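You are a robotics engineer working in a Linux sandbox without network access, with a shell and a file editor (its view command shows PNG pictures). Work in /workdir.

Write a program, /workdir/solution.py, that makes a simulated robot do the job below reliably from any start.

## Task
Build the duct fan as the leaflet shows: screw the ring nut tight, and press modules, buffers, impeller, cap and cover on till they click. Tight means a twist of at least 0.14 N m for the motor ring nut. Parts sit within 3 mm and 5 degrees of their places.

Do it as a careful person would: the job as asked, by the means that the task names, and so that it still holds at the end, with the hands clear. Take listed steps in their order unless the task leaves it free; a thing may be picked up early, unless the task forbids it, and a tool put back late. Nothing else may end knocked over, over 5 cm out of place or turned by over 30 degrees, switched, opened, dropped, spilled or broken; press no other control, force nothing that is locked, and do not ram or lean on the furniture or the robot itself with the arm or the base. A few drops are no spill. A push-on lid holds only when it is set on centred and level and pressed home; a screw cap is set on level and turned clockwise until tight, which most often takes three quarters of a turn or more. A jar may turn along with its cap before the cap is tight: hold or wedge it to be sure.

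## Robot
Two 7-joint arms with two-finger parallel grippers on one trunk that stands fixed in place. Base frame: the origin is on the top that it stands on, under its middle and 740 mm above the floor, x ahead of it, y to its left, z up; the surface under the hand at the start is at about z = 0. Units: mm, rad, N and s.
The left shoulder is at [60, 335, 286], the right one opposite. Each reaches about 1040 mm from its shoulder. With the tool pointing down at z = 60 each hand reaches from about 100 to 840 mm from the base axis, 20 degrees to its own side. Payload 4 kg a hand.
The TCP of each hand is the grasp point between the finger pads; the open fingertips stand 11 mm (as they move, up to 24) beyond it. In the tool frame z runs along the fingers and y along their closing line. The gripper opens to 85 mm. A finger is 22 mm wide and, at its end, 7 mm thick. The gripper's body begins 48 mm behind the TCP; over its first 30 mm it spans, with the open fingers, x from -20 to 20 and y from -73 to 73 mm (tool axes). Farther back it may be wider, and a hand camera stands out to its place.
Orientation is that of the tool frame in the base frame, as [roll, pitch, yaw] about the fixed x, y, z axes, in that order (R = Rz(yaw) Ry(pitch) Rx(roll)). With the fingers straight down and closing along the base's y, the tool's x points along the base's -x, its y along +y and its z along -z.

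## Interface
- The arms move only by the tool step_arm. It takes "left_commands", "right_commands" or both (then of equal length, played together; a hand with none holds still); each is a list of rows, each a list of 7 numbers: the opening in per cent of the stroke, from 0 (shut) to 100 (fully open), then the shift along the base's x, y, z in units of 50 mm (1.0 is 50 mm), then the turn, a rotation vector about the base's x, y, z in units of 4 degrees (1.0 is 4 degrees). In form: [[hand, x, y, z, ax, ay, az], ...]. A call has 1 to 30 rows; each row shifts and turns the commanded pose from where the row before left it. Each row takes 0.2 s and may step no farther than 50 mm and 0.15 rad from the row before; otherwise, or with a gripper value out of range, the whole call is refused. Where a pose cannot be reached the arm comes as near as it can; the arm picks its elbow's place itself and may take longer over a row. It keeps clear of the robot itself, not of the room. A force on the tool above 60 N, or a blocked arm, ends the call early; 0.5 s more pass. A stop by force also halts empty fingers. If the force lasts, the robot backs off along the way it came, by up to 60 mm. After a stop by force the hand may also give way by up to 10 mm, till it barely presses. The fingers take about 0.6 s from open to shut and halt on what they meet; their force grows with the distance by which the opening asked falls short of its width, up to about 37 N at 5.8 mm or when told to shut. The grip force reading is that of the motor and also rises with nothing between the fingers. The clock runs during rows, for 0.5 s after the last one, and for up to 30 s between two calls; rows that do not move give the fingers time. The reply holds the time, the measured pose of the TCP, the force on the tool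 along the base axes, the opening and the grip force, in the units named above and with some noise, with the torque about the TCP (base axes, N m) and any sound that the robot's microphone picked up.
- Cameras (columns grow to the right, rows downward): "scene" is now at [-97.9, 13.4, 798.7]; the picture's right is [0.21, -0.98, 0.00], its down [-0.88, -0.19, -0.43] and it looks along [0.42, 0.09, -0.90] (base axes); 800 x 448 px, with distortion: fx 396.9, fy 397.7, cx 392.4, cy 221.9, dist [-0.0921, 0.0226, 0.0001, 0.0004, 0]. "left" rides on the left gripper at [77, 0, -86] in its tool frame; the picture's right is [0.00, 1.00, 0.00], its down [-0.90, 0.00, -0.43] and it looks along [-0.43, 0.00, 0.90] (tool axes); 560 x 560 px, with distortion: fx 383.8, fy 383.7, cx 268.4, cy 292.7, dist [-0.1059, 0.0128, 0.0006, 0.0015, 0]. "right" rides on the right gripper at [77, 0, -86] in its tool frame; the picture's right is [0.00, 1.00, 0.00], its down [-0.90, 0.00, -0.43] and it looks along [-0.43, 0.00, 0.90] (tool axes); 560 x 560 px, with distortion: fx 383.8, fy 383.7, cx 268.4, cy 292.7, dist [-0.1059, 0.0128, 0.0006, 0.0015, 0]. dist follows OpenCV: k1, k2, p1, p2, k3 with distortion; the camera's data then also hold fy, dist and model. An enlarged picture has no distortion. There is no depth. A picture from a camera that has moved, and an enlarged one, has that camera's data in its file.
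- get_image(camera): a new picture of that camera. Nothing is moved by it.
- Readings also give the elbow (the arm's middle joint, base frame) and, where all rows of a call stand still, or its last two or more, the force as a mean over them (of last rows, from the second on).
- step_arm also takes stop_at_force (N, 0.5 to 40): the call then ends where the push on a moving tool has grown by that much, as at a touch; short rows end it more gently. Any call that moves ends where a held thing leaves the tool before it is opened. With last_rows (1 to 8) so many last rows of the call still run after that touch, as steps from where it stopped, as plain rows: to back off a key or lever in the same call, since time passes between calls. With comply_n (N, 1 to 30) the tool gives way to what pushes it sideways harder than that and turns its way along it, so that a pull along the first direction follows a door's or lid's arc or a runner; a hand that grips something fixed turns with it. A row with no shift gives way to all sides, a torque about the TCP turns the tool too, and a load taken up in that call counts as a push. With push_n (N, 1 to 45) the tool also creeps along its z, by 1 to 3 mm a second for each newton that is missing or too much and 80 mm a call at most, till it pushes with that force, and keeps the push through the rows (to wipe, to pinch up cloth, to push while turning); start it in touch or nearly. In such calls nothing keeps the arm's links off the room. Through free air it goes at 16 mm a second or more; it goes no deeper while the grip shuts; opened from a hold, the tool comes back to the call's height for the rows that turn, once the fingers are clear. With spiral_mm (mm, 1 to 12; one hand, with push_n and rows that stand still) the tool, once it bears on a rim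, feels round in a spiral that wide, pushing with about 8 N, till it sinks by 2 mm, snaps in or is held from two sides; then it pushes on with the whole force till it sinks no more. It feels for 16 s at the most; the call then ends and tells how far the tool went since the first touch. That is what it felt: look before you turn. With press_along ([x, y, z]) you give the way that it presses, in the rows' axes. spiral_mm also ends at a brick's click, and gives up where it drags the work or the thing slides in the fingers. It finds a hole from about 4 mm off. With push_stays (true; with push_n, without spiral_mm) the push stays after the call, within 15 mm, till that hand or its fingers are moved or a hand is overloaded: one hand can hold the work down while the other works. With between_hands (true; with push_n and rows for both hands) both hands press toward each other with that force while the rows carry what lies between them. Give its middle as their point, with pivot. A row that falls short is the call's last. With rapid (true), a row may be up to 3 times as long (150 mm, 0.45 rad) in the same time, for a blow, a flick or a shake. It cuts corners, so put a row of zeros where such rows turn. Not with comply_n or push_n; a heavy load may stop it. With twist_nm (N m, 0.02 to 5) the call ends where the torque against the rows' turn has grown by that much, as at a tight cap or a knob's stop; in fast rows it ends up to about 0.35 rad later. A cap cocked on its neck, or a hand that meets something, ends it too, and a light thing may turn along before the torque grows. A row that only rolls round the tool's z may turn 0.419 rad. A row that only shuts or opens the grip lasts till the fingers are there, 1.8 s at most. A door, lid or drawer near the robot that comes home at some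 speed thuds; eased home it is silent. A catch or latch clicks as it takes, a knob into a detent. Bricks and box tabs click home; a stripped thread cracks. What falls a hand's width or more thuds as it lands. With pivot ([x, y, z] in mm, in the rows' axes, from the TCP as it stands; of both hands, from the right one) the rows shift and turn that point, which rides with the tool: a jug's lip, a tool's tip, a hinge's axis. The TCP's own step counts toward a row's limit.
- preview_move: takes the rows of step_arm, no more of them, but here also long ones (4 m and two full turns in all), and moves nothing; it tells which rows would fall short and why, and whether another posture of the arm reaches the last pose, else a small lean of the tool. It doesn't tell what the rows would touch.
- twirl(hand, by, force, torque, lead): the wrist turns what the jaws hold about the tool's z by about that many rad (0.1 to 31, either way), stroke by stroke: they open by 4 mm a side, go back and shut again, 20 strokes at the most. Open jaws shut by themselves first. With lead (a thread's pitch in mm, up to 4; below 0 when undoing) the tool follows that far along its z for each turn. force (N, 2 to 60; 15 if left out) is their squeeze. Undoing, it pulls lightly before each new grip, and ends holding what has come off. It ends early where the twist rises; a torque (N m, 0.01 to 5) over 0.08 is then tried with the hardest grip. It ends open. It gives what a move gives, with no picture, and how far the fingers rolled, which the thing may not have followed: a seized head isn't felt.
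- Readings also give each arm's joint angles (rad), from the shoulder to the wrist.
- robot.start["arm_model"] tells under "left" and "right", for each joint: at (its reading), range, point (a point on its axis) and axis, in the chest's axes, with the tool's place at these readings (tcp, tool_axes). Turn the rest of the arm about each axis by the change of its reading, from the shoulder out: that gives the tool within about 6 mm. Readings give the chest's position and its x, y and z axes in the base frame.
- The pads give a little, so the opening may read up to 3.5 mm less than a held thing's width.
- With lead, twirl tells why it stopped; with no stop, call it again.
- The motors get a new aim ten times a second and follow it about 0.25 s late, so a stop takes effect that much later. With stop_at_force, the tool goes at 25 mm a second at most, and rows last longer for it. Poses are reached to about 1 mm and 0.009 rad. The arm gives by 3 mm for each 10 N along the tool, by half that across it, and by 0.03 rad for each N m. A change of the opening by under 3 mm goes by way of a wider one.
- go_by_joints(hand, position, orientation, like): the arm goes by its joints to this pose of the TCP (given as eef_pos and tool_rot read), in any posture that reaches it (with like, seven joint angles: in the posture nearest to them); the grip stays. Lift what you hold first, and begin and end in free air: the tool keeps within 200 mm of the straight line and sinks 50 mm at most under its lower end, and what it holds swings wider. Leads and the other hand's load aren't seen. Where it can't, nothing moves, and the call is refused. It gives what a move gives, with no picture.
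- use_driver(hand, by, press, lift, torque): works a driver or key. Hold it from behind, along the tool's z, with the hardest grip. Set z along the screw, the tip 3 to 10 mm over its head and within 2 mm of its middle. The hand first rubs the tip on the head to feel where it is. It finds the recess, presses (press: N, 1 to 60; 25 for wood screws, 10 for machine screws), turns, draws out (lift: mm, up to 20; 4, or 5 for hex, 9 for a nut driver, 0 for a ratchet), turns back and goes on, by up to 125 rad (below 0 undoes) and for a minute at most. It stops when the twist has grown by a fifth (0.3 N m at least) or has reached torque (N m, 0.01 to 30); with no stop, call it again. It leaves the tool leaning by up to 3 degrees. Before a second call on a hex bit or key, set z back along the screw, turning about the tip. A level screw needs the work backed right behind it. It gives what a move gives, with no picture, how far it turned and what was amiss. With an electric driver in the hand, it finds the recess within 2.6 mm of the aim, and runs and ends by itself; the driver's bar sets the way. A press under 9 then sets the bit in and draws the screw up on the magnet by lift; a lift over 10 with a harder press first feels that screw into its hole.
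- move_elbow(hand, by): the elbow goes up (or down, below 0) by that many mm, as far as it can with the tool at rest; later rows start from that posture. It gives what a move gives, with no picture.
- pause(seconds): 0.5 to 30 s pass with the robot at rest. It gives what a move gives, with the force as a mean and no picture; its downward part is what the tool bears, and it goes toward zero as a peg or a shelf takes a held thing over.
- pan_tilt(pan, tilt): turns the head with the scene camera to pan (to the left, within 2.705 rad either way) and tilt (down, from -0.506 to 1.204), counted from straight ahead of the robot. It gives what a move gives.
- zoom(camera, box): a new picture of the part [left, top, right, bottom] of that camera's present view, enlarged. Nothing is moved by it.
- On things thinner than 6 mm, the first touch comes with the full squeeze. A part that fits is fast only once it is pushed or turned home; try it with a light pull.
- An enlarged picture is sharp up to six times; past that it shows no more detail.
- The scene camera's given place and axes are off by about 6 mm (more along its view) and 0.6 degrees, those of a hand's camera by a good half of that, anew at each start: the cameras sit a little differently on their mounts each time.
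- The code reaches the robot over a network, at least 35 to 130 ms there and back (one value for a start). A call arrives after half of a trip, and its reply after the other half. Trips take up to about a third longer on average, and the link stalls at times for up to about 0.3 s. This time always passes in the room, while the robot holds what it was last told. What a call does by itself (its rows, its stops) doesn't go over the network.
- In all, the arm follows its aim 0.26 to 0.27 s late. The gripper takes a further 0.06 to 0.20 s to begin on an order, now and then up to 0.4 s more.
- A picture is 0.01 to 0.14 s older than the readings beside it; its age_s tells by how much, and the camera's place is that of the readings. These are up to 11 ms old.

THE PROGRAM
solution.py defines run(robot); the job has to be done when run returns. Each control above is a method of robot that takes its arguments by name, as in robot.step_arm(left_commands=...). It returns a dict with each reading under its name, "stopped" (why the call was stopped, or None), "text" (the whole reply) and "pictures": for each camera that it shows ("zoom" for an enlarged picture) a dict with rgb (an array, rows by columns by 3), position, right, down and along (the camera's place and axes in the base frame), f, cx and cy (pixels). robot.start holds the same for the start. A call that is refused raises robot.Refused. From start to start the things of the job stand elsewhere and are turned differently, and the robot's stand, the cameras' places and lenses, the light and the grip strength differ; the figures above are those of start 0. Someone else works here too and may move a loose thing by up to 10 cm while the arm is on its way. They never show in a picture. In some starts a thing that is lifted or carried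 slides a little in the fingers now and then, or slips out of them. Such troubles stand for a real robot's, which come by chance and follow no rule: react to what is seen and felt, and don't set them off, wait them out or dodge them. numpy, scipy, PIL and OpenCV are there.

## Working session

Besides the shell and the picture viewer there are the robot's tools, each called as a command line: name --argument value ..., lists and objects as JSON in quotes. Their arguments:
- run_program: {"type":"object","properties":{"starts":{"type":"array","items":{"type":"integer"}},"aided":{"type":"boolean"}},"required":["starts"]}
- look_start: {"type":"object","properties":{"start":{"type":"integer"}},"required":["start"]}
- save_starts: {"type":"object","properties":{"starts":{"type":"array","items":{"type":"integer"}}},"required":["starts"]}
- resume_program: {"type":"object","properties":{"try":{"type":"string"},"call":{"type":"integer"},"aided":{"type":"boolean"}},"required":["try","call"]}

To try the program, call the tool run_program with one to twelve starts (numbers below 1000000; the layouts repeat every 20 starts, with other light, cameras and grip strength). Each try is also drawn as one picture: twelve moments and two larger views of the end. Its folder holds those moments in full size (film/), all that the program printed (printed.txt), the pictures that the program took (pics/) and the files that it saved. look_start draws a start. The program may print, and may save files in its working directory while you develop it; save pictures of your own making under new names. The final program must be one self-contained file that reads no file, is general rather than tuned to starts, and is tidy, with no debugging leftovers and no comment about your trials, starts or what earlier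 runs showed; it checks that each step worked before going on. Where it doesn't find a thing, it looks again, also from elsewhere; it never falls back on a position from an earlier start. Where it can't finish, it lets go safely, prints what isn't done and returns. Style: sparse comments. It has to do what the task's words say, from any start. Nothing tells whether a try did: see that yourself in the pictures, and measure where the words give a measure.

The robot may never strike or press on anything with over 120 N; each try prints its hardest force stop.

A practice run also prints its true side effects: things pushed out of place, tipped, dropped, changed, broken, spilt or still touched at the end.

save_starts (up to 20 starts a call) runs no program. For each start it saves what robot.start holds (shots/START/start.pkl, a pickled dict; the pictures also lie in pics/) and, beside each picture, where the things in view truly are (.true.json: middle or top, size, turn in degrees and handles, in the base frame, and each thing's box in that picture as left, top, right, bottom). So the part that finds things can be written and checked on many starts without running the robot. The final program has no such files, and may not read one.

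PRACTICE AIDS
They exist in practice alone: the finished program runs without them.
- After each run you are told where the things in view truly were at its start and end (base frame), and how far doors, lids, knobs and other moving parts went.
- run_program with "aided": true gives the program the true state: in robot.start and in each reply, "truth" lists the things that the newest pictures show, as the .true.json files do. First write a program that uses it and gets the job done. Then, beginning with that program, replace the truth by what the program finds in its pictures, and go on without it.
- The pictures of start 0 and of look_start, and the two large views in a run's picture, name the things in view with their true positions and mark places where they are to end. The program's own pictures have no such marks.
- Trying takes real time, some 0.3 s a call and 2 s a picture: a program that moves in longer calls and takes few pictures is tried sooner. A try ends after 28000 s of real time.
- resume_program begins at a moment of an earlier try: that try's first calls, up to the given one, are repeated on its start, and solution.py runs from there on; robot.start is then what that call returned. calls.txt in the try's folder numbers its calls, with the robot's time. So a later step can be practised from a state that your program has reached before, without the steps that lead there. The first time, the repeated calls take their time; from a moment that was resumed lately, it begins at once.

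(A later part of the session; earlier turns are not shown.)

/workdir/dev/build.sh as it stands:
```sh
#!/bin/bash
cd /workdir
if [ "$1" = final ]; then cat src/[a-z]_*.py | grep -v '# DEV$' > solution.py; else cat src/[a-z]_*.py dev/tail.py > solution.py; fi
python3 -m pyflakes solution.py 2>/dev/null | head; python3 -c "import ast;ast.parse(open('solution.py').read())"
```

```bash
cd /workdir; cat src/f_plan.py src/g_job.py
```

```text
# ---------------------------------------------------------------- choosing how to hold and where to put

PLAY = 8  # the fingers open by this much more than a part's width to leave it
STEEPEST = 68 * DEG
SQUARE = np.eye(4)[None]
SKEWED = frame(turn=np.array([12 * X, -12 * X, 22 * X, -22 * X, 12 * Z, -12 * Z]) * DEG)


@dataclass
class Grasp:
    arm: Arm
    pose: np.ndarray
    held: np.ndarray
    width: float
    opening: float
    cost: float


@lru_cache(None)
def holds(kind):
    """For each grip: its width, and the tool poses in the part's frame that hold it well, with their costs."""
    result = []
    tilts = np.r_[0, np.outer([8, 16, 24, 32, 45, 60, 75, 90, 105, 120, 135, 150, 165], [-1, 1]).ravel(), 180]
    for grip in kind.grip, *kind.spare_grips:
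        end = tip(grip.width)
        slides = np.array([(aside, 0, deeper) for deeper in (0, -2, -4, -6, 2) for aside in (0, -3, 3, -6, 6)])
        poses = products(grip.turns[0], frame(grip.centre), about(Y, tilts * DEG), DOWN,
                         frame(slides + (grip.depth - end) * Z))
        pads = np.array([[(x, side * (grip.width / 2 - 0.7), end - z) for x in range(-10, 11, 2) for z in range(1, 26, 2)]
                         for side in (-1, 1)])
        touch = np.min([(kind.shape.distance(carry(poses, pad)) < 0.2).sum(1) for pad in pads], axis=0)
        cost = 2 * np.maximum(1 - touch / touch[0], 0) + np.tile(0.08 * length(slides), len(tilts))
        good = (touch > 0.4 * touch[0]) & (gap(hand(grip.width + PLAY), poses, [(kind.shape, np.eye(4))]) > 1.5)
        cost += 0.5 * (grip is not kind.grip)
        turns = grip.turns @ inv(grip.turns[0])
        result.append((grip.width, products(turns, poses[good]), np.tile(cost[good], len(turns))))
    return result


def rests(kind, tools, width, margin=1.4):
    """How a part may be set down by tools that hold it: upright, on either side, upside down; with their costs."""
    closing = unit(tools[:, :3, 1] * [1, 1, 0])
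    turns = frame(turn=np.array([0, 0.5, -0.5, 1])[:, None, None] * np.pi * closing)
    lying = resting(kind.shape, turns, np.zeros(3))
    leans = lean(lying @ tools @ DOWN)
    possible = (leans < STEEPEST) & (lowest(lying @ tools, hand(width).corners) > margin)
    side = 8 if kind.may_lie else np.inf
    return lying, np.where(possible, np.array([0, side, side, 30])[:, None] + 2.5 * leans ** 4, np.inf)


def aligned(kind, held, width):
    """Whether the hand holds the part from straight above, as fitting it needs."""
    return (width == kind.grip.width) & (lean(held @ DOWN) < 5 * DEG)


def crowding(room, least):
    return np.where(room > least, 0.25 * np.maximum(least + 9 - room, 0), np.inf)


def lift_for(poses, points, height=CLUTTER + 15):
    return np.maximum(height - lowest(poses, points), 30)


def seatings(arm, kind, held):
    """The part's possible poses in the housing, the tool poses for them, and their costs."""
    targets = products(arm.world.free_seats(kind), spins(kind.folds if kind.keyed else 24))
    poses = arm.housing @ targets @ inv(held)
    angles, cost = arm.assess(raised(poses, 75), poses)
    cost += 0.2 * arm.effort(angles)
    inward = (place(arm.housing) - place(poses)) * [1, 1, 0]
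    cost -= dot(poses[:, :3, 0], inward) / 100
    things = arm.world.assembly(arm.housing) + arm.world.tall(arm)
    room = np.minimum(*(gap(hand(kind.grip.width + more), poses, things) for more in (0, PLAY)))
    return targets, poses, cost + crowding(room, -0.3) / 2


def best_grasp(world, part, avoid, skews):
    """The grasp that leads to fitting the part soonest, if any. `avoid` holds those that failed.

    The fingers come down with one of the `skews`, and square the part up as they close.
    """
    kind, best = part.kind, None
    ways_up = [part.pose]
    if kind.reversible and lean(part.pose) > 70 * DEG:
        ways_up.append(part.pose @ turned_over(kind.shape))
    for skew, way_up, (width, tools, quality) in product(skews, ways_up, holds(kind)):
        pads = frame((tip(width) - 5) * Z)
        poses = way_up @ tools @ pads @ skew @ inv(pads)
        easy = (lean(poses @ DOWN) < STEEPEST) & (abs(poses[:, 2, 1]) < 0.5)
        for opening in width, width + PLAY:
            easy &= lowest(poses, hand(opening).corners) > 1.2
            easy[easy] = clearance([(BENCH, world.bench)], carry(poses[easy], fingers(opening).corners)).min(1) > 1.2
        if not easy.any():
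            continue
        poses, held, base = poses[easy], inv(tools[easy]), quality[easy]
        base += 1.5 * lean(poses @ DOWN) ** 2 + 4 * abs(poses[:, 2, 1])
        relay = 6 + rests(kind, tools[easy], width)[1].min(0)
        for arm in world.arms:
            angles, cost = arm.assess(raised(poses, lift_for(poses, hand(width).corners)), poses)
            for failed in avoid:
                if failed.arm is arm and length(place(failed.pose) - part.middle) < kind.shape.radius + 40:
                    cost += 3 * np.exp(-(length(rotation_of(poses @ inv(failed.pose))) / 0.5) ** 2)
            cost += base + 0.3 * arm.effort(angles)
            reach = length((part.middle - arm.chain.shoulder)[:2])
            cost += abs(reach - 420) / 300 + max(reach - 700, 0) / 25
            direct = aligned(kind, held, width)
            fitting = seatings(arm, kind, held[np.where(direct, quality[easy], np.inf).argmin()])[2].min()
            cost += np.where(direct, np.minimum(relay, fitting / 3), relay)
            order = np.argsort(cost)
            for batch in np.array_split(order, 1 + len(order) // 60):
                if not cost[batch[0]] < (best.cost if best else np.inf):
                    break
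                for opening, penalty in (min(max(width + 16, 22), 85), 0), (width + PLAY, 1):
                    things = world.tall(arm) + world.scenery([part])
                    room = np.min([gap(hand(opening), raised(poses[batch], up), things) for up in (0, 25, 60, 105)], axis=0)
                    own = gap(hand(opening), poses[batch], [(kind.shape, part.pose), (BENCH, world.bench)]) > 1
                    total = np.where(own, cost[batch] + crowding(room, 1.5) + penalty, np.inf)
                    index = batch[total.argmin()]
                    if total.min() < (best.cost if best else np.inf):
                        best = Grasp(arm, poses[index], held[index], width, opening, total.min())
    return best


def halfway_up(poses, held, width):
    """How a part that is set down from the poses is taken up again: leaning halfway towards its top."""
    tool, top = poses[0, :3, :3], (poses[0] @ held)[:3, 2]
    pads = frame((tip(width) - 6) * Z)
    turn = about(Y, angle_about(tool[:, 1], tool[:, 2], 0.05 * tool[:, 2] - Z - top))
    poses = poses @ pads @ turn @ inv(pads)
    return poses if poses[0, 2, 0] > -0.1 else poses @ about(Z, np.pi)


def fitter_for(arm):
    """The arm that is to fit the load: the one that holds it, unless the other is much better at its seat."""
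    kind, other = arm.load.kind, arm.world.other(arm)
    held = inv(frame(kind.grip.centre) @ DOWN @ frame((kind.grip.depth - tip(kind.grip.width)) * Z))
    own, others = (seatings(each, kind, held)[2].min() for each in (arm, other))
    return other if own > others + 12 else arm


def free_spots(arm, fitter, size):
    """The best spots on a flat floor for a thing of that radius that the fitter is to take, and their costs."""
    world = arm.world
    x, y = np.meshgrid(np.arange(100, 600, 30), place(world.bench)[1] + np.arange(-540, 541, 30))
    spots = np.c_[x.ravel(), y.ravel(), 0 * x.ravel()].astype(float)
    spots = spots[abs(outside(BOARD.size, *(carry(inv(world.bench), spots)[:, :2] - BOARD.at).T)) > size + 6]
    spots[:, 2] = floor_at(world.bench, spots)
    room = clearance(world.tall(arm) + world.scenery(), spots + 8 * Z, size + 70) - size
    reach = {each: length((spots - each.chain.shoulder)[:, :2]) for each in world.arms}
    away = length((spots - place(arm.pose))[:, :2])
    cost = np.where(room > 8, (70 - room) / 12, np.inf) + sum(((reach[each] - 430) / 210) ** 2 for each in (arm, fitter))
    cost += away / 500 + 2 * (away < 40) + 3 * (np.min([length(spots), *reach.values()], axis=0) < 230)
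    best = np.argsort(cost)[:100]
    return spots[best], cost[best]


def resting_places(arm):
    """Tool poses that set the load down where it is easy to take again, and their costs."""
    kind, held, fitter = arm.load.kind, arm.load.pose, fitter_for(arm)

    def strain(user, tools):
        angles, cost = user.assess(raised(tools, lift_for(tools, arm.outline())), tools)
        room = gap(hand(arm.opening + PLAY), tools, arm.world.tall(user) + arm.world.scenery())
        return cost + 0.15 * user.effort(angles) + crowding(room, 8) / 2

    lying, posture_cost = (a[:, 0] for a in rests(kind, inv(held)[None], arm.opening, -1.5))
    for posture in np.argsort(np.minimum(posture_cost, 100 + lean(lying @ inv(held) @ DOWN))):
        flat = posture in (0, 3)
        spots, cost = free_spots(arm, fitter, length(kind.shape.corners[:, :2]).max() if flat else kind.shape.radius)
        poses = products(frame(spots), spins(12), lying[posture] @ inv(held))
        follow_up = strain(fitter, halfway_up(poses, held, arm.opening))
        cost = np.repeat(cost, 12) + strain(arm, poses) + np.minimum(follow_up, 10)
        if np.isfinite(cost).any():
            break
    return poses, cost


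# ---------------------------------------------------------------- the job

AS_SEEN = np.array([3, 3, 0.1, 0.002, 0.002, 0.05])
IN_FINGERS = np.array([3, 1, 0.05, 0.0005, 0.0005, 0.002])
SLID = np.array([10, 1, 10, 0.0005, 0.5, 0.005])
TWIST = 0.28  # N m, twice what counts as tight


class Job:
    def __init__(self, robot):
        self.link = Link(robot)
        self.world = World(self.link)

    def locate(self, kind):
        """A loose part of the kind, measured from close by."""
        world, doubted = self.world, []
        for attempt in range(5):
            if attempt or world.missing(kind):
                world.survey([kind], doubted, lenient=attempt > 1)
            for part in [part for part in reversed(world.loose) if part.kind is kind][:None if attempt else 1]:
                if world.look_at(part):
                    return part
                world.loose.remove(part)
                if attempt:
                    doubted.append(part)
                else:
                    world.last_seen = part.middle
        raise Missing(f'the {kind.name} is not found')

    def reach_for(self, part, failed):
        """Brings a hand over the part, and gives the grasp that it is ready for, if there is one."""
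        for _ in range(6):
            grasp = best_grasp(self.world, part, failed, SQUARE) or best_grasp(self.world, part, failed, SKEWED)
            if grasp is None:
                return None
            if part.kind is COVER:
                self.world.remeasure(grasp.arm)
            self.world.call_on(grasp.arm, part.middle)
            grasp.arm.open(grasp.opening)
            try:
                grasp.arm.travel(raised(grasp.pose, lift_for(grasp.pose, fingers(grasp.opening).corners)))
                return grasp
            except Blocked:
                failed.append(grasp)

    def take(self, part, grasp):
        world, arm, shape = self.world, grasp.arm, part.kind.shape
        tips = fingers(grasp.opening).corners
        close_by = lift_for(grasp.pose, tips, carry(part.pose, shape.corners)[:, 2].max() + 6)
        if not arm.feel(raised(grasp.pose, close_by), 5):
            raise Trouble('something is in the way')
        view = arm.zoom_on(shape, part.pose, 8)
        view.screens += world.scenery([part])
        found = fit(shape, part.pose, [view], np.geomspace(3, 0.8, 8), AS_SEEN)
        if found.support < 0.45:
            again = search(shape, part.pose[None], [view], 5, 1, AS_SEEN * [1, 1, 20, 10, 10, 1], 0.6)[0]
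            found = again if again.support > found.support + 0.1 else found
        self.dbg = found, [view]  # DEV
        if found.support < 0.25:
            raise Trouble(f'the {part.kind.name} is no longer where it was')
        goal = found.pose @ inv(part.pose) @ grasp.pose
        part.pose = found.pose
        arm.glide(raised(goal, close_by))
        if not arm.feel(goal, 4) and length(arm.way_to(goal)[:3]) > 2.5:
            raise Trouble('the fingers met something on their way down')
        arm.open(0)
        held = frame(place(inv(arm.pose) @ goal) * [1, 0, 1]) @ grasp.held
        if not grasp.width - 3 < arm.read('opening') < grasp.width + 4:
            arm.open(grasp.opening)
            raise Trouble(f'the fingers did not close on the {part.kind.name}')
        world.loose.remove(part)
        arm.load = Part(part.kind, held, grasp.width)

    def lift(self, arm):
        """Takes the load up unless the housing would come along; tells whether it did."""
        on_housing = lowest(arm.pose @ arm.load.pose, arm.load.kind.shape.corners) > 50
        if on_housing and arm.load.kind is not MOTOR and not arm.feel(raised(arm.aim, 10), 3.2, 2):
            return False
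        arm.rise()
        return True

    def measure_load(self, arm):
        """Measures how the part sits in the fingers, where it may have slid."""
        load, shape = arm.load, arm.load.kind.shape
        view = arm.zoom_on(shape, arm.pose @ load.pose, 10)
        tool, expected = arm.pose, arm.pose @ load.pose
        found = fit(shape, expected, [view], np.geomspace(3, 0.8, 9), IN_FINGERS, tool)
        pads = tool @ frame((tip(arm.opening) - 6) * Z)
        tilts = np.arange(-6, 7) * 6 * DEG if found.support < 0.4 else 0
        starts = products(pads, frame(np.outer([0, -4, 4, 8], Z)), about(Y, tilts), inv(pads) @ expected)
        slid = search(shape, starts, [view], 10, 4, SLID, 0.6, tool)[0]
        self.dbg4 = found, slid  # DEV
        moved = inv(found.pose) @ slid.pose
        difference = max(length(place(moved)) / 2, length(rotation_of(moved)) / (2.5 * DEG)) * min(1, shape.radius / 20)
        if (found.support < 0.4 or difference > 1) and slid.support > found.support + 0.04:
            found = slid
        self.dbg = found, [view]  # DEV
        if found.support < 0.3:
            raise Trouble(f'the {load.kind.name} is not seen in the fingers')
        load.pose = inv(tool) @ found.pose

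    def release(self, arm):
        """Lets go, and gives the part as it then lies."""
        part = Part(arm.load.kind, arm.pose @ arm.load.pose)
        arm.load = None
        self.world.loose.append(part)
        arm.open(arm.opening + PLAY)
        return part

    def put_aside(self, arm):
        arm.rise()
        poses, cost = resting_places(arm)
        goal = poses[arm.first_way(raised(poses, lift_for(poses, arm.outline())), cost)]
        arm.feel(raised(goal, 8), 4)
        arm.feel(raised(goal, -8), 2.5, 1.5)
        self.release(arm)
        arm.rise()

    def aim(self, arm):
        """Brings the load to just above its seat, and gives its pose there in the housing."""
        kind = arm.load.kind
        targets, poses, cost = seatings(arm, kind, arm.load.pose)
        seat_height = place(targets)[0, 2]
        target = targets[arm.first_way(raised(poses, max(kind.entry + 15, 128) - seat_height), cost)]

        def above(height):
            return raised(arm.housing @ target @ inv(arm.load.pose), kind.entry + height - seat_height)

        arm.feel(above(16), 4)
        self.measure_load(arm)
        if kind is not COVER:
            self.world.measure_housing(arm, [(kind.shape, arm.pose @ arm.load.pose)])
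        if not aligned(kind, arm.load.pose, kind.grip.width) or np.isinf(seatings(arm, kind, arm.load.pose)[2]).all():
            raise Trouble(f'the {kind.name} has slid in the fingers')
        if not arm.feel(above(4), 4, 2):
            raise Trouble('something is in the way over the seat')
        return target

    def nearest_seat(self, arm):
        """The pose in the housing that the load is stuck on its way to."""
        kind, pose = arm.load.kind, inv(arm.housing) @ arm.pose @ arm.load.pose
        for target in products(self.world.free_seats(kind), spins(kind.folds if kind.keyed else 24)):
            if length(place(pose)[:2] - place(target)[:2]) < 5 and length(rotation_of(pose @ inv(target))) < 12 * DEG:
                return target
        raise Trouble(f'the {self.release(arm).kind.name} sticks')

    def insert(self, arm, target):
        kind, link, held = arm.load.kind, self.link, arm.load.pose
        link.latched = False

        def missing():
            return place(arm.pose @ held)[2] - place(arm.housing @ target)[2]

        def is_in():
            return link.latched or missing() < (8.5 if kind is NUT else 3)

        arm.feel(raised(arm.aim, -missing() - 3), 4, 1.5)
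        if kind is NUT and not is_in():
            arm.rest(6, push_n=6)
        if not is_in():
            arm.rest(6, push_n=10, spiral_mm=3)
        if not is_in():
            if not self.lift(arm):
                self.release(arm)
            raise Trouble(f'the {kind.name} does not go in')
        if kind is NUT:
            self.screw(arm, missing)
        elif not link.latched:
            arm.rest(8, push_n=10 if kind.clicks else 5)
        felt_home = abs(missing()) < 2.5
        part = self.release(arm)
        seen_home = self.check_fit(arm, kind, target)
        for _ in range(2):
            if kind.clicks and seen_home and not link.latched:
                self.press(arm, kind, target)
                seen_home = self.check_fit(arm, kind, target)
        if not (kind is NUT or (link.latched if kind.clicks else felt_home and seen_home)):
            raise Trouble(f'the {kind.name} is not home')
        self.world.loose.remove(part)
        self.world.fitted.append(Part(kind, target))

    def press(self, arm, kind, target):
        """Presses a part home with the fingertips."""
        top = carry(arm.housing @ target, kind.shape.corners[:, 2].max() * Z)[0]
        heading = frame(top + tip(10) * Z, Z * angle_about(Z, Y, arm.aim[:3, 1])) @ DOWN
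        arm.open(10)
        arm.glide(raised(heading, 14))
        arm.feel(raised(heading, -4), 4, 2)
        for force in 15, 25, 40:
            if not self.link.latched:
                arm.rest(8, push_n=force)

    def screw(self, arm, missing):
        """Turns the nut down till it twice resists with the full twist. One that jams or does not take is undone."""
        load, arm.load, total = arm.load, None, 0
        for _ in range(4):
            rolled, resisted = arm.twirl(25, torque=TWIST)
            total += rolled
            if resisted and rolled < 1 or total > 40:
                break
        self.dbg5 = missing()  # DEV
        tight = resisted and (total > 13 or missing() < 3)
        if not tight:
            arm.twirl(-min(total + 3, 31))
        arm.load = load
        if not tight:
            if arm.read('opening') > load.width + 4 or not self.lift(arm):
                self.release(arm)
            raise Trouble('the ring nut does not get tight')

    def check_fit(self, arm, kind, target):
        """Rises from the part, and tells whether it is seen at its seat."""
        world = self.world
        arm.rise(max(carry(target, kind.shape.corners)[:, 2].max() + 20, CLUTTER + 15))
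        if kind is not COVER:
            world.measure_housing(arm, [(kind.shape, arm.housing @ target)])
        seat = arm.housing @ target
        view = arm.zoom_on(kind.shape, seat, 8)
        view.screens += world.assembly(arm.housing)
        yaws = spins(1) if kind.keyed or not kind.folds else spins(6, 2 * np.pi / kind.folds)
        found = search(kind.shape, seat @ yaws, [view], 4, 2, np.array([0.3, 0.3, 4, 0.02, 0.02, 0.3]), 0.6)[0]
        self.dbg = found, [view]  # DEV
        self.dbg3 = place(inv(seat) @ found.pose), lean(inv(seat) @ found.pose)  # DEV
        return found.support > 0.3 and length(place(found.pose) - place(seat)) < 6 and lean(found.pose) < 4 * DEG

    def recover(self):
        """Leaves both hands empty and in free air."""
        for arm in self.world.arms:
            if arm.load:
                self.put_aside(arm)
            if arm.asked == 0:
                arm.open(arm.opening + PLAY)
            arm.rise()

    def choose(self, kind, failed):
        """Reaches for a part of the kind or, where there is no room for that, for a neighbour that is in the way."""
        world, wanted = self.world, self.locate(kind)

        def apart(part):
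            return length(part.middle - wanted.middle) - part.kind.shape.radius if part is not wanted else -np.inf

        for part in sorted(world.loose, key=apart)[:3]:
            if part is wanted or apart(part) < 110 and world.look_at(part):
                grasp = self.reach_for(part, failed)
                if grasp:
                    return part, grasp
        raise Trouble(f'there is no way to take hold of the {kind.name}')

    def fit_one(self, kind):
        failed = []
        for _ in range(14):
            try:
                self.recover()
                part, grasp = self.choose(kind, failed)
                arm = grasp.arm
                failed.append(grasp)
                self.take(part, grasp)
                failed.pop()
                if not self.lift(arm):
                    return self.insert(arm, self.nearest_seat(arm))
                self.measure_load(arm)
                if part.kind is kind and aligned(kind, arm.load.pose, grasp.width):
                    return self.insert(arm, self.aim(arm))
            except Missing:
                raise
            except (Trouble, ValueError) as trouble:
                print(f'Trying again: {trouble}.')
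        raise Trouble(f'the {kind.name} could not be fitted')

    def build(self):
        self.world.prepare()
        for kind in ORDER:
            while self.world.free_seats(kind):
                self.fit_one(kind)

    def withdraw(self):
        """Sets down what is held and takes the hands away."""
        for _ in range(3 * (self.world.bench is not None)):
            try:
                self.recover()
                for arm in self.world.arms:
                    arm.park()
                return
            except Trouble as trouble:
                print(f'While withdrawing: {trouble}.')


def run(robot):
    job = Job(robot)
    try:
        job.build()
    except (Trouble, ValueError) as trouble:
        print(f'Stopped: {trouble}.')
    job.withdraw()
    undone = [kind.name for kind in ORDER if job.world.free_seats(kind)]
    print('Not fitted: ' + ', '.join(undone) if undone else 'The fan is built.')
```

```bash
cd /workdir; cp -r src src_034b; dev/build.sh; wc -l solution.py; free -m; df -h /workdir | tail -1; du -sh runs
```

```text
1950 solution.py
               total        used        free      shared  buff/cache   available
Mem:            3984         374        3376          13         468        3610
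Swap:              0           0           0
/dev/vda        252G  5.7G   76G   7% /
3.9G	runs
```

run_program --starts '[41,60,71,113,103,105,106,107]' --aided true

```text
start 41: the program ran to its end; ended at 1190 s after 582 calls; force stops 0; side effects: none; picture: runs/035_start41/film.png
truly, at the start (base frame, mm): fan motor middle [521.0, 110.0, 49.0], turned -58.0 degrees; air guide ring middle [491.0, -9.0, 28.0], turned -91.0 degrees; motor ring nut middle [260.0, -140.0, 16.0], turned -90.0 degrees; timer module middle [174.0, -234.0, 9.0], turned -3.0 degrees; humidity module middle [427.0, -303.0, 21.0], turned 135.0 degrees; terminal block middle [388.0, -396.0, 21.0], turned -179.0 degrees; rubber buffer middle [267.0, -200.0, 17.0], turned -168.0 degrees; rubber buffer middle [177.0, -300.0, 8.0], turned 68.0 degrees; rubber buffer middle [566.0, -375.0, 8.0], turned 66.0 degrees; fan impeller middle [483.0, -209.0, 21.0], turned -63.0 degrees; shaft cap middle [412.0, -124.0, 17.0], turned 174.0 degrees; fan grille cover middle [412.0, 367.0, 45.0], turned 170.0 degrees; fan housing middle [325.0, 25.0, 44.0], turned -90.0 degrees; duct fan work board middle [375.0, 25.0, 34.0], turned -90.0 degrees; duct fan leaflet middle [680.0, 52.0, 133.0], turned -91.0 degrees
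truly, at the end (base frame, mm): fan motor middle [325.0, 25.0, 72.0], turned -58.0 degrees; air guide ring middle [491.0, -9.0, 28.0], turned -91.0 degrees; motor ring nut middle [325.0, 25.0, 72.0], turned 164.0 degrees; timer module middle [325.0, 92.0, 80.0], turned -90.0 degrees; humidity module middle [325.0, -42.0, 80.0], turned 90.0 degrees; terminal block middle [392.0, 25.0, 80.0], turned -91.0 degrees; rubber buffer middle [391.0, 91.0, 76.0], turned 177.0 degrees; rubber buffer middle [98.0, 11.0, 8.0], turned 47.0 degrees; rubber buffer middle [259.0, -41.0, 76.0], turned -78.0 degrees; rubber buffer middle [391.0, -41.0, 76.0], turned -173.0 degrees; fan impeller middle [483.0, -209.0, 21.0], turned -63.0 degrees; shaft cap middle [412.0, -124.0, 17.0], turned 174.0 degrees; fan grille cover middle [412.0, 367.0, 45.0], turned 170.0 degrees
Stopped: the rubber buffer is not found.
Not fitted: rubber buffer, impeller, shaft cap, air guide ring, cover
calls 582 pics 84 cpu 186 MB 392

start 60: the program ran to its end; ended at 1144 s after 549 calls; force stops 0; side effects: none; picture: runs/035_start60/film.png
truly, at the start (base frame, mm): fan motor middle [369.0, -73.0, 49.0], turned -131.0 degrees; air guide ring middle [498.0, 235.0, 28.0], turned -80.0 degrees; motor ring nut middle [183.0, -204.0, 13.0], turned 102.0 degrees; timer module middle [187.0, -307.0, 18.0], turned 124.0 degrees; humidity module middle [181.0, 34.0, 16.0], turned 62.0 degrees; terminal block middle [452.0, -298.0, 21.0], turned -56.0 degrees; rubber buffer middle [218.0, -105.0, 17.0], turned -13.0 degrees; rubber buffer middle [457.0, 13.0, 17.0], turned -8.0 degrees; rubber buffer middle [312.0, -80.0, 17.0], turned 173.0 degrees; rubber buffer middle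 [394.0, -292.0, 17.0], turned 81.0 degrees; fan impeller middle [310.0, -177.0, 21.0], turned 61.0 degrees; shaft cap middle [208.0, 272.0, 17.0], turned 57.0 degrees; fan grille cover middle [241.0, 451.0, 45.0], turned -117.0 degrees; fan housing middle [325.0, 125.0, 44.0], turned -90.0 degrees; duct fan work board middle [375.0, 125.0, 34.0], turned -90.0 degrees; duct fan leaflet middle [670.0, 125.0, 133.0], turned -90.0 degrees
truly, at the end (base frame, mm): fan motor middle [324.0, 125.0, 72.0], turned -129.0 degrees; air guide ring middle [324.0, 124.0, 87.0], turned -80.0 degrees; motor ring nut middle [324.0, 125.0, 72.0], turned 43.0 degrees; timer module middle [324.0, 192.0, 80.0], turned -90.0 degrees; humidity module middle [324.0, 58.0, 80.0], turned 90.0 degrees; terminal block middle [391.0, 125.0, 80.0], turned 91.0 degrees; rubber buffer middle [390.0, 191.0, 76.0], turned -131.0 degrees; rubber buffer middle [258.0, 59.0, 76.0], turned 172.0 degrees; rubber buffer middle [258.0, 191.0, 76.0], turned -22.0 degrees; fan impeller middle [324.0, 125.0, 92.0], turned 45.0 degrees; fan grille cover middle [324.0, 125.0, 104.0], turned -180.0 degrees
The fan is built.
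calls 549 pics 106 cpu 99 MB 398

start 71: the program ran to its end; ended at 947 s after 471 calls; force stops 0; side effects: none; picture: runs/035_start71/film.png
truly, at the start (base frame, mm): fan motor middle [501.0, 65.0, 49.0], turned -46.0 degrees; air guide ring middle [472.0, 206.0, 28.0], turned 29.0 degrees; motor ring nut middle [147.0, 90.0, 7.0], turned -165.0 degrees; timer module middle [125.0, -203.0, 12.0], turned 147.0 degrees; humidity module middle [539.0, -142.0, 21.0], turned 38.0 degrees; terminal block middle [347.0, -411.0, 21.0], turned -3.0 degrees; rubber buffer middle [364.0, -132.0, 17.0], turned -142.0 degrees; rubber buffer middle [253.0, -422.0, 17.0], turned 103.0 degrees; rubber buffer middle [481.0, -78.0, 17.0], turned -79.0 degrees; rubber buffer middle [183.0, -360.0, 8.0], turned 41.0 degrees; fan impeller middle [222.0, -139.0, 21.0], turned -63.0 degrees; shaft cap middle [433.0, 308.0, 17.0], turned -54.0 degrees; fan grille cover middle [261.0, 399.0, 45.0], turned -118.0 degrees; fan housing middle [325.0, 25.0, 44.0], turned -90.0 degrees; duct fan work board middle [375.0, 25.0, 34.0], turned -90.0 degrees; duct fan leaflet middle [677.0, 35.0, 133.0], turned -91.0 degrees
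truly, at the end (base frame, mm): fan motor middle [325.0, 24.0, 72.0], turned -46.0 degrees; air guide ring middle [326.0, 24.0, 87.0], turned 17.0 degrees; motor ring nut middle [325.0, 24.0, 72.0], turned 62.0 degrees; timer module middle [325.0, 91.0, 80.0], turned -90.0 degrees; humidity module middle [325.0, -43.0, 80.0], turned 90.0 degrees; terminal block middle [392.0, 24.0, 80.0], turned 90.0 degrees; rubber buffer middle [259.0, -42.0, 76.0], turned -142.0 degrees; rubber buffer middle [259.0, 90.0, 76.0], turned -80.0 degrees; fan impeller middle [325.0, 24.0, 92.0], turned -49.0 degrees; shaft cap middle [325.0, 24.0, 112.0], turned -69.0 degrees; fan grille cover middle [325.0, 24.0, 104.0], turned 180.0 degrees
The fan is built.
calls 471 pics 100 cpu 85 MB 395

start 113: the program ran to its end; ended at 298 s after 136 calls; force stops 0; side effects: none; picture: runs/035_start113/film.png
truly, at the start (base frame, mm): fan motor middle [172.0, -255.0, 44.0], turned 77.0 degrees; air guide ring middle [475.0, 195.0, 28.0], turned -90.0 degrees; motor ring nut middle [452.0, 103.0, 16.0], turned -177.0 degrees; timer module middle [262.0, -342.0, 21.0], turned 143.0 degrees; humidity module middle [204.0, -8.0, 21.0], turned 23.0 degrees; terminal block middle [547.0, -306.0, 21.0], turned 144.0 degrees; rubber buffer middle [476.0, -132.0, 17.0], turned -145.0 degrees; rubber buffer middle [424.0, -95.0, 17.0], turned 74.0 degrees; rubber buffer middle [199.0, -336.0, 17.0], turned -45.0 degrees; rubber buffer middle [353.0, -361.0, 17.0], turned 162.0 degrees; fan impeller middle [443.0, -404.0, 21.0], turned 88.0 degrees; shaft cap middle [239.0, 148.0, 17.0], turned -63.0 degrees; fan grille cover middle [324.0, 409.0, 45.0], turned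 69.0 degrees; fan housing middle [325.0, 25.0, 44.0], turned -90.0 degrees; duct fan leaflet middle [673.0, 4.0, 133.0], turned -91.0 degrees; duct fan work board middle [375.0, 25.0, 34.0], turned -90.0 degrees
truly, at the end (base frame, mm): fan motor middle [172.0, -255.0, 44.0], turned 77.0 degrees; air guide ring middle [475.0, 195.0, 28.0], turned -90.0 degrees; motor ring nut middle [452.0, 103.0, 16.0], turned -177.0 degrees; timer module middle [262.0, -342.0, 21.0], turned 143.0 degrees; humidity module middle [204.0, -8.0, 21.0], turned 23.0 degrees; terminal block middle [547.0, -306.0, 21.0], turned 144.0 degrees; rubber buffer middle [476.0, -132.0, 17.0], turned -145.0 degrees; rubber buffer middle [424.0, -95.0, 17.0], turned 74.0 degrees; rubber buffer middle [199.0, -336.0, 17.0], turned -45.0 degrees; rubber buffer middle [353.0, -361.0, 17.0], turned 162.0 degrees; fan impeller middle [443.0, -404.0, 21.0], turned 88.0 degrees; shaft cap middle [239.0, 148.0, 17.0], turned -63.0 degrees; fan grille cover middle [324.0, 409.0, 45.0], turned 69.0 degrees
Stopped: the motor is not found.
Not fitted: motor, ring nut, terminal block, humidity module, timer module, rubber buffer, impeller, shaft cap, air guide ring, cover
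calls 136 pics 5 cpu 119 MB 342

start 103: the program ran to its end; ended at 994 s after 497 calls; force stops 0; side effects: none; picture: runs/035_start103/film.png
truly, at the start (base frame, mm): fan motor middle [518.0, -161.0, 49.0], turned -93.0 degrees; air guide ring middle [428.0, 383.0, 28.0], turned 88.0 degrees; motor ring nut middle [98.0, 205.0, 7.0], turned 59.0 degrees; timer module middle [117.0, -4.0, 12.0], turned -29.0 degrees; humidity module middle [180.0, 233.0, 16.0], turned -92.0 degrees; terminal block middle [348.0, -236.0, 17.0], turned -141.0 degrees; rubber buffer middle [91.0, -62.0, 8.0], turned -156.0 degrees; rubber buffer middle [362.0, -161.0, 17.0], turned 78.0 degrees; rubber buffer middle [255.0, -173.0, 17.0], turned 152.0 degrees; rubber buffer middle [292.0, -2.0, 17.0], turned 170.0 degrees; fan impeller middle [445.0, 65.0, 21.0], turned -4.0 degrees; shaft cap middle [500.0, 223.0, 17.0], turned -149.0 degrees; fan grille cover middle [219.0, 502.0, 45.0], turned -121.0 degrees; fan housing middle [325.0, 225.0, 44.0], turned -90.0 degrees; duct fan leaflet middle [678.0, 239.0, 133.0], turned -91.0 degrees; duct fan work board middle [375.0, 225.0, 34.0], turned -90.0 degrees
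truly, at the end (base frame, mm): air guide ring middle [326.0, 224.0, 87.0], turned 105.0 degrees; motor ring nut middle [326.0, 224.0, 72.0], turned -47.0 degrees; timer module middle [326.0, 291.0, 80.0], turned 90.0 degrees; humidity module middle [326.0, 157.0, 80.0], turned -90.0 degrees; terminal block middle [393.0, 224.0, 80.0], turned 90.0 degrees; rubber buffer middle [260.0, 158.0, 76.0], turned -111.0 degrees; fan impeller middle [326.0, 224.0, 92.0], turned 24.0 degrees; shaft cap middle [326.0, 224.0, 112.0], turned -162.0 degrees; fan grille cover middle [326.0, 224.0, 104.0], turned 180.0 degrees
The fan is built.
calls 497 pics 102 cpu 93 MB 393

start 105: the program ran to its end; ended at 988 s after 494 calls; force stops 0; side effects: none; picture: runs/035_start105/film.png
truly, at the start (base frame, mm): fan motor middle [468.0, -354.0, 49.0], turned 123.0 degrees; air guide ring middle [300.0, 132.0, 28.0], turned -171.0 degrees; motor ring nut middle [46.0, -124.0, 7.0], turned 75.0 degrees; timer module middle [419.0, -74.0, 21.0], turned 30.0 degrees; humidity module middle [350.0, -485.0, 17.0], turned 10.0 degrees; terminal block middle [412.0, -229.0, 21.0], turned -116.0 degrees; rubber buffer middle [399.0, -175.0, 17.0], turned 140.0 degrees; rubber buffer middle [469.0, -420.0, 17.0], turned -165.0 degrees; rubber buffer middle [132.0, -283.0, 8.0], turned -29.0 degrees; rubber buffer middle [232.0, -140.0, 17.0], turned -60.0 degrees; fan impeller middle [236.0, -293.0, 21.0], turned -15.0 degrees; shaft cap middle [429.0, 260.0, 17.0], turned 168.0 degrees; fan grille cover middle [254.0, 349.0, 45.0], turned 87.0 degrees; duct fan leaflet middle [620.0, -25.0, 133.0], turned -90.0 degrees; fan housing middle [275.0, -25.0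, 44.0], turned -90.0 degrees; duct fan work board middle [325.0, -25.0, 34.0], turned -90.0 degrees
truly, at the end (base frame, mm): fan motor middle [276.0, -26.0, 72.0], turned -134.0 degrees; air guide ring middle [276.0, -26.0, 87.0], turned -170.0 degrees; motor ring nut middle [276.0, -26.0, 72.0], turned -38.0 degrees; timer module middle [276.0, 41.0, 80.0], turned 90.0 degrees; humidity module middle [276.0, -93.0, 80.0], turned 90.0 degrees; terminal block middle [343.0, -26.0, 80.0], turned -90.0 degrees; rubber buffer middle [342.0, -92.0, 76.0], turned 138.0 degrees; rubber buffer middle [210.0, 40.0, 76.0], turned 170.0 degrees; rubber buffer middle [342.0, 40.0, 76.0], turned -97.0 degrees; fan impeller middle [276.0, -26.0, 92.0], turned 48.0 degrees; shaft cap middle [276.0, -26.0, 112.0], turned 123.0 degrees; fan grille cover middle [276.0, -26.0, 104.0], turned 0.0 degrees
The fan is built.
calls 494 pics 103 cpu 99 MB 340

start 106: the program ran to its end; ended at 965 s after 485 calls; force stops 0; side effects: none; picture: runs/035_start106/film.png
truly, at the start (base frame, mm): fan motor middle [363.0, -413.0, 49.0], turned -29.0 degrees; air guide ring middle [475.0, 195.0, 28.0], turned -90.0 degrees; motor ring nut middle [167.0, -111.0, 7.0], turned 2.0 degrees; timer module middle [451.0, -421.0, 21.0], turned 69.0 degrees; humidity module middle [325.0, -183.0, 21.0], turned 83.0 degrees; terminal block middle [490.0, -7.0, 21.0], turned 0.0 degrees; rubber buffer middle [237.0, -437.0, 8.0], turned 180.0 degrees; rubber buffer middle [181.0, -321.0, 8.0], turned 157.0 degrees; rubber buffer middle [300.0, -254.0, 17.0], turned 63.0 degrees; rubber buffer middle [445.0, -233.0, 17.0], turned 156.0 degrees; fan impeller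 middle [514.0, -319.0, 21.0], turned 117.0 degrees; shaft cap middle [503.0, 281.0, 17.0], turned 48.0 degrees; fan grille cover middle [248.0, 355.0, 45.0], turned -168.0 degrees; duct fan leaflet middle [682.0, 42.0, 133.0], turned -90.0 degrees; fan housing middle [325.0, 25.0, 44.0], turned -90.0 degrees; duct fan work board middle [375.0, 25.0, 34.0], turned -90.0 degrees
truly, at the end (base frame, mm): air guide ring middle [324.0, 24.0, 87.0], turned -134.0 degrees; motor ring nut middle [324.0, 24.0, 72.0], turned -83.0 degrees; timer module middle [324.0, 91.0, 80.0], turned 90.0 degrees; humidity module middle [324.0, -43.0, 80.0], turned 90.0 degrees; terminal block middle [391.0, 24.0, 80.0], turned 90.0 degrees; rubber buffer middle [390.0, -42.0, 76.0], turned -146.0 degrees; fan impeller middle [325.0, 24.0, 92.0], turned -143.0 degrees; fan grille cover middle [324.0, 24.0, 104.0], turned -90.0 degrees
The fan is built.
calls 485 pics 102 cpu 81 MB 390

start 107: the program ran to its end; ended at 1065 s after 503 calls; force stops 0; side effects: none; picture: runs/035_start107/film.png
truly, at the start (base frame, mm): fan motor middle [575.0, -241.0, 44.0], turned -155.0 degrees; air guide ring middle [477.0, 344.0, 28.0], turned 18.0 degrees; motor ring nut middle [181.0, 231.0, 12.0], turned 117.0 degrees; timer module middle [394.0, -238.0, 21.0], turned 156.0 degrees; humidity module middle [527.0, 68.0, 21.0], turned -140.0 degrees; terminal block middle [198.0, -360.0, 9.0], turned 16.0 degrees; rubber buffer middle [262.0, -105.0, 17.0], turned 126.0 degrees; rubber buffer middle [344.0, -313.0, 17.0], turned 167.0 degrees; rubber buffer middle [255.0, -335.0, 8.0], turned 13.0 degrees; rubber buffer middle [463.0, -44.0, 17.0], turned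 45.0 degrees; fan impeller middle [178.0, -144.0, 18.0], turned 85.0 degrees; shaft cap middle [475.0, 182.0, 17.0], turned 82.0 degrees; fan grille cover middle [255.0, 440.0, 45.0], turned -80.0 degrees; fan housing middle [325.0, 125.0, 44.0], turned -90.0 degrees; duct fan work board middle [375.0, 125.0, 34.0], turned -90.0 degrees; duct fan leaflet middle [675.0, 110.0, 133.0], turned -91.0 degrees
truly, at the end (base frame, mm): air guide ring middle [326.0, 124.0, 87.0], turned 19.0 degrees; motor ring nut middle [326.0, 124.0, 72.0], turned 0.0 degrees; timer module middle [326.0, 191.0, 80.0], turned -90.0 degrees; humidity module middle [326.0, 57.0, 80.0], turned -90.0 degrees; rubber buffer middle [260.0, 190.0, 76.0], turned 137.0 degrees; rubber buffer middle [260.0, 58.0, 76.0], turned -48.0 degrees; fan impeller middle [325.0, 124.0, 92.0], turned -179.0 degrees; shaft cap middle [325.0, 124.0, 112.0], turned 52.0 degrees; fan grille cover middle [326.0, 124.0, 104.0], turned -90.0 degrees
The fan is built.
calls 503 pics 101 cpu 113 MB 394
```

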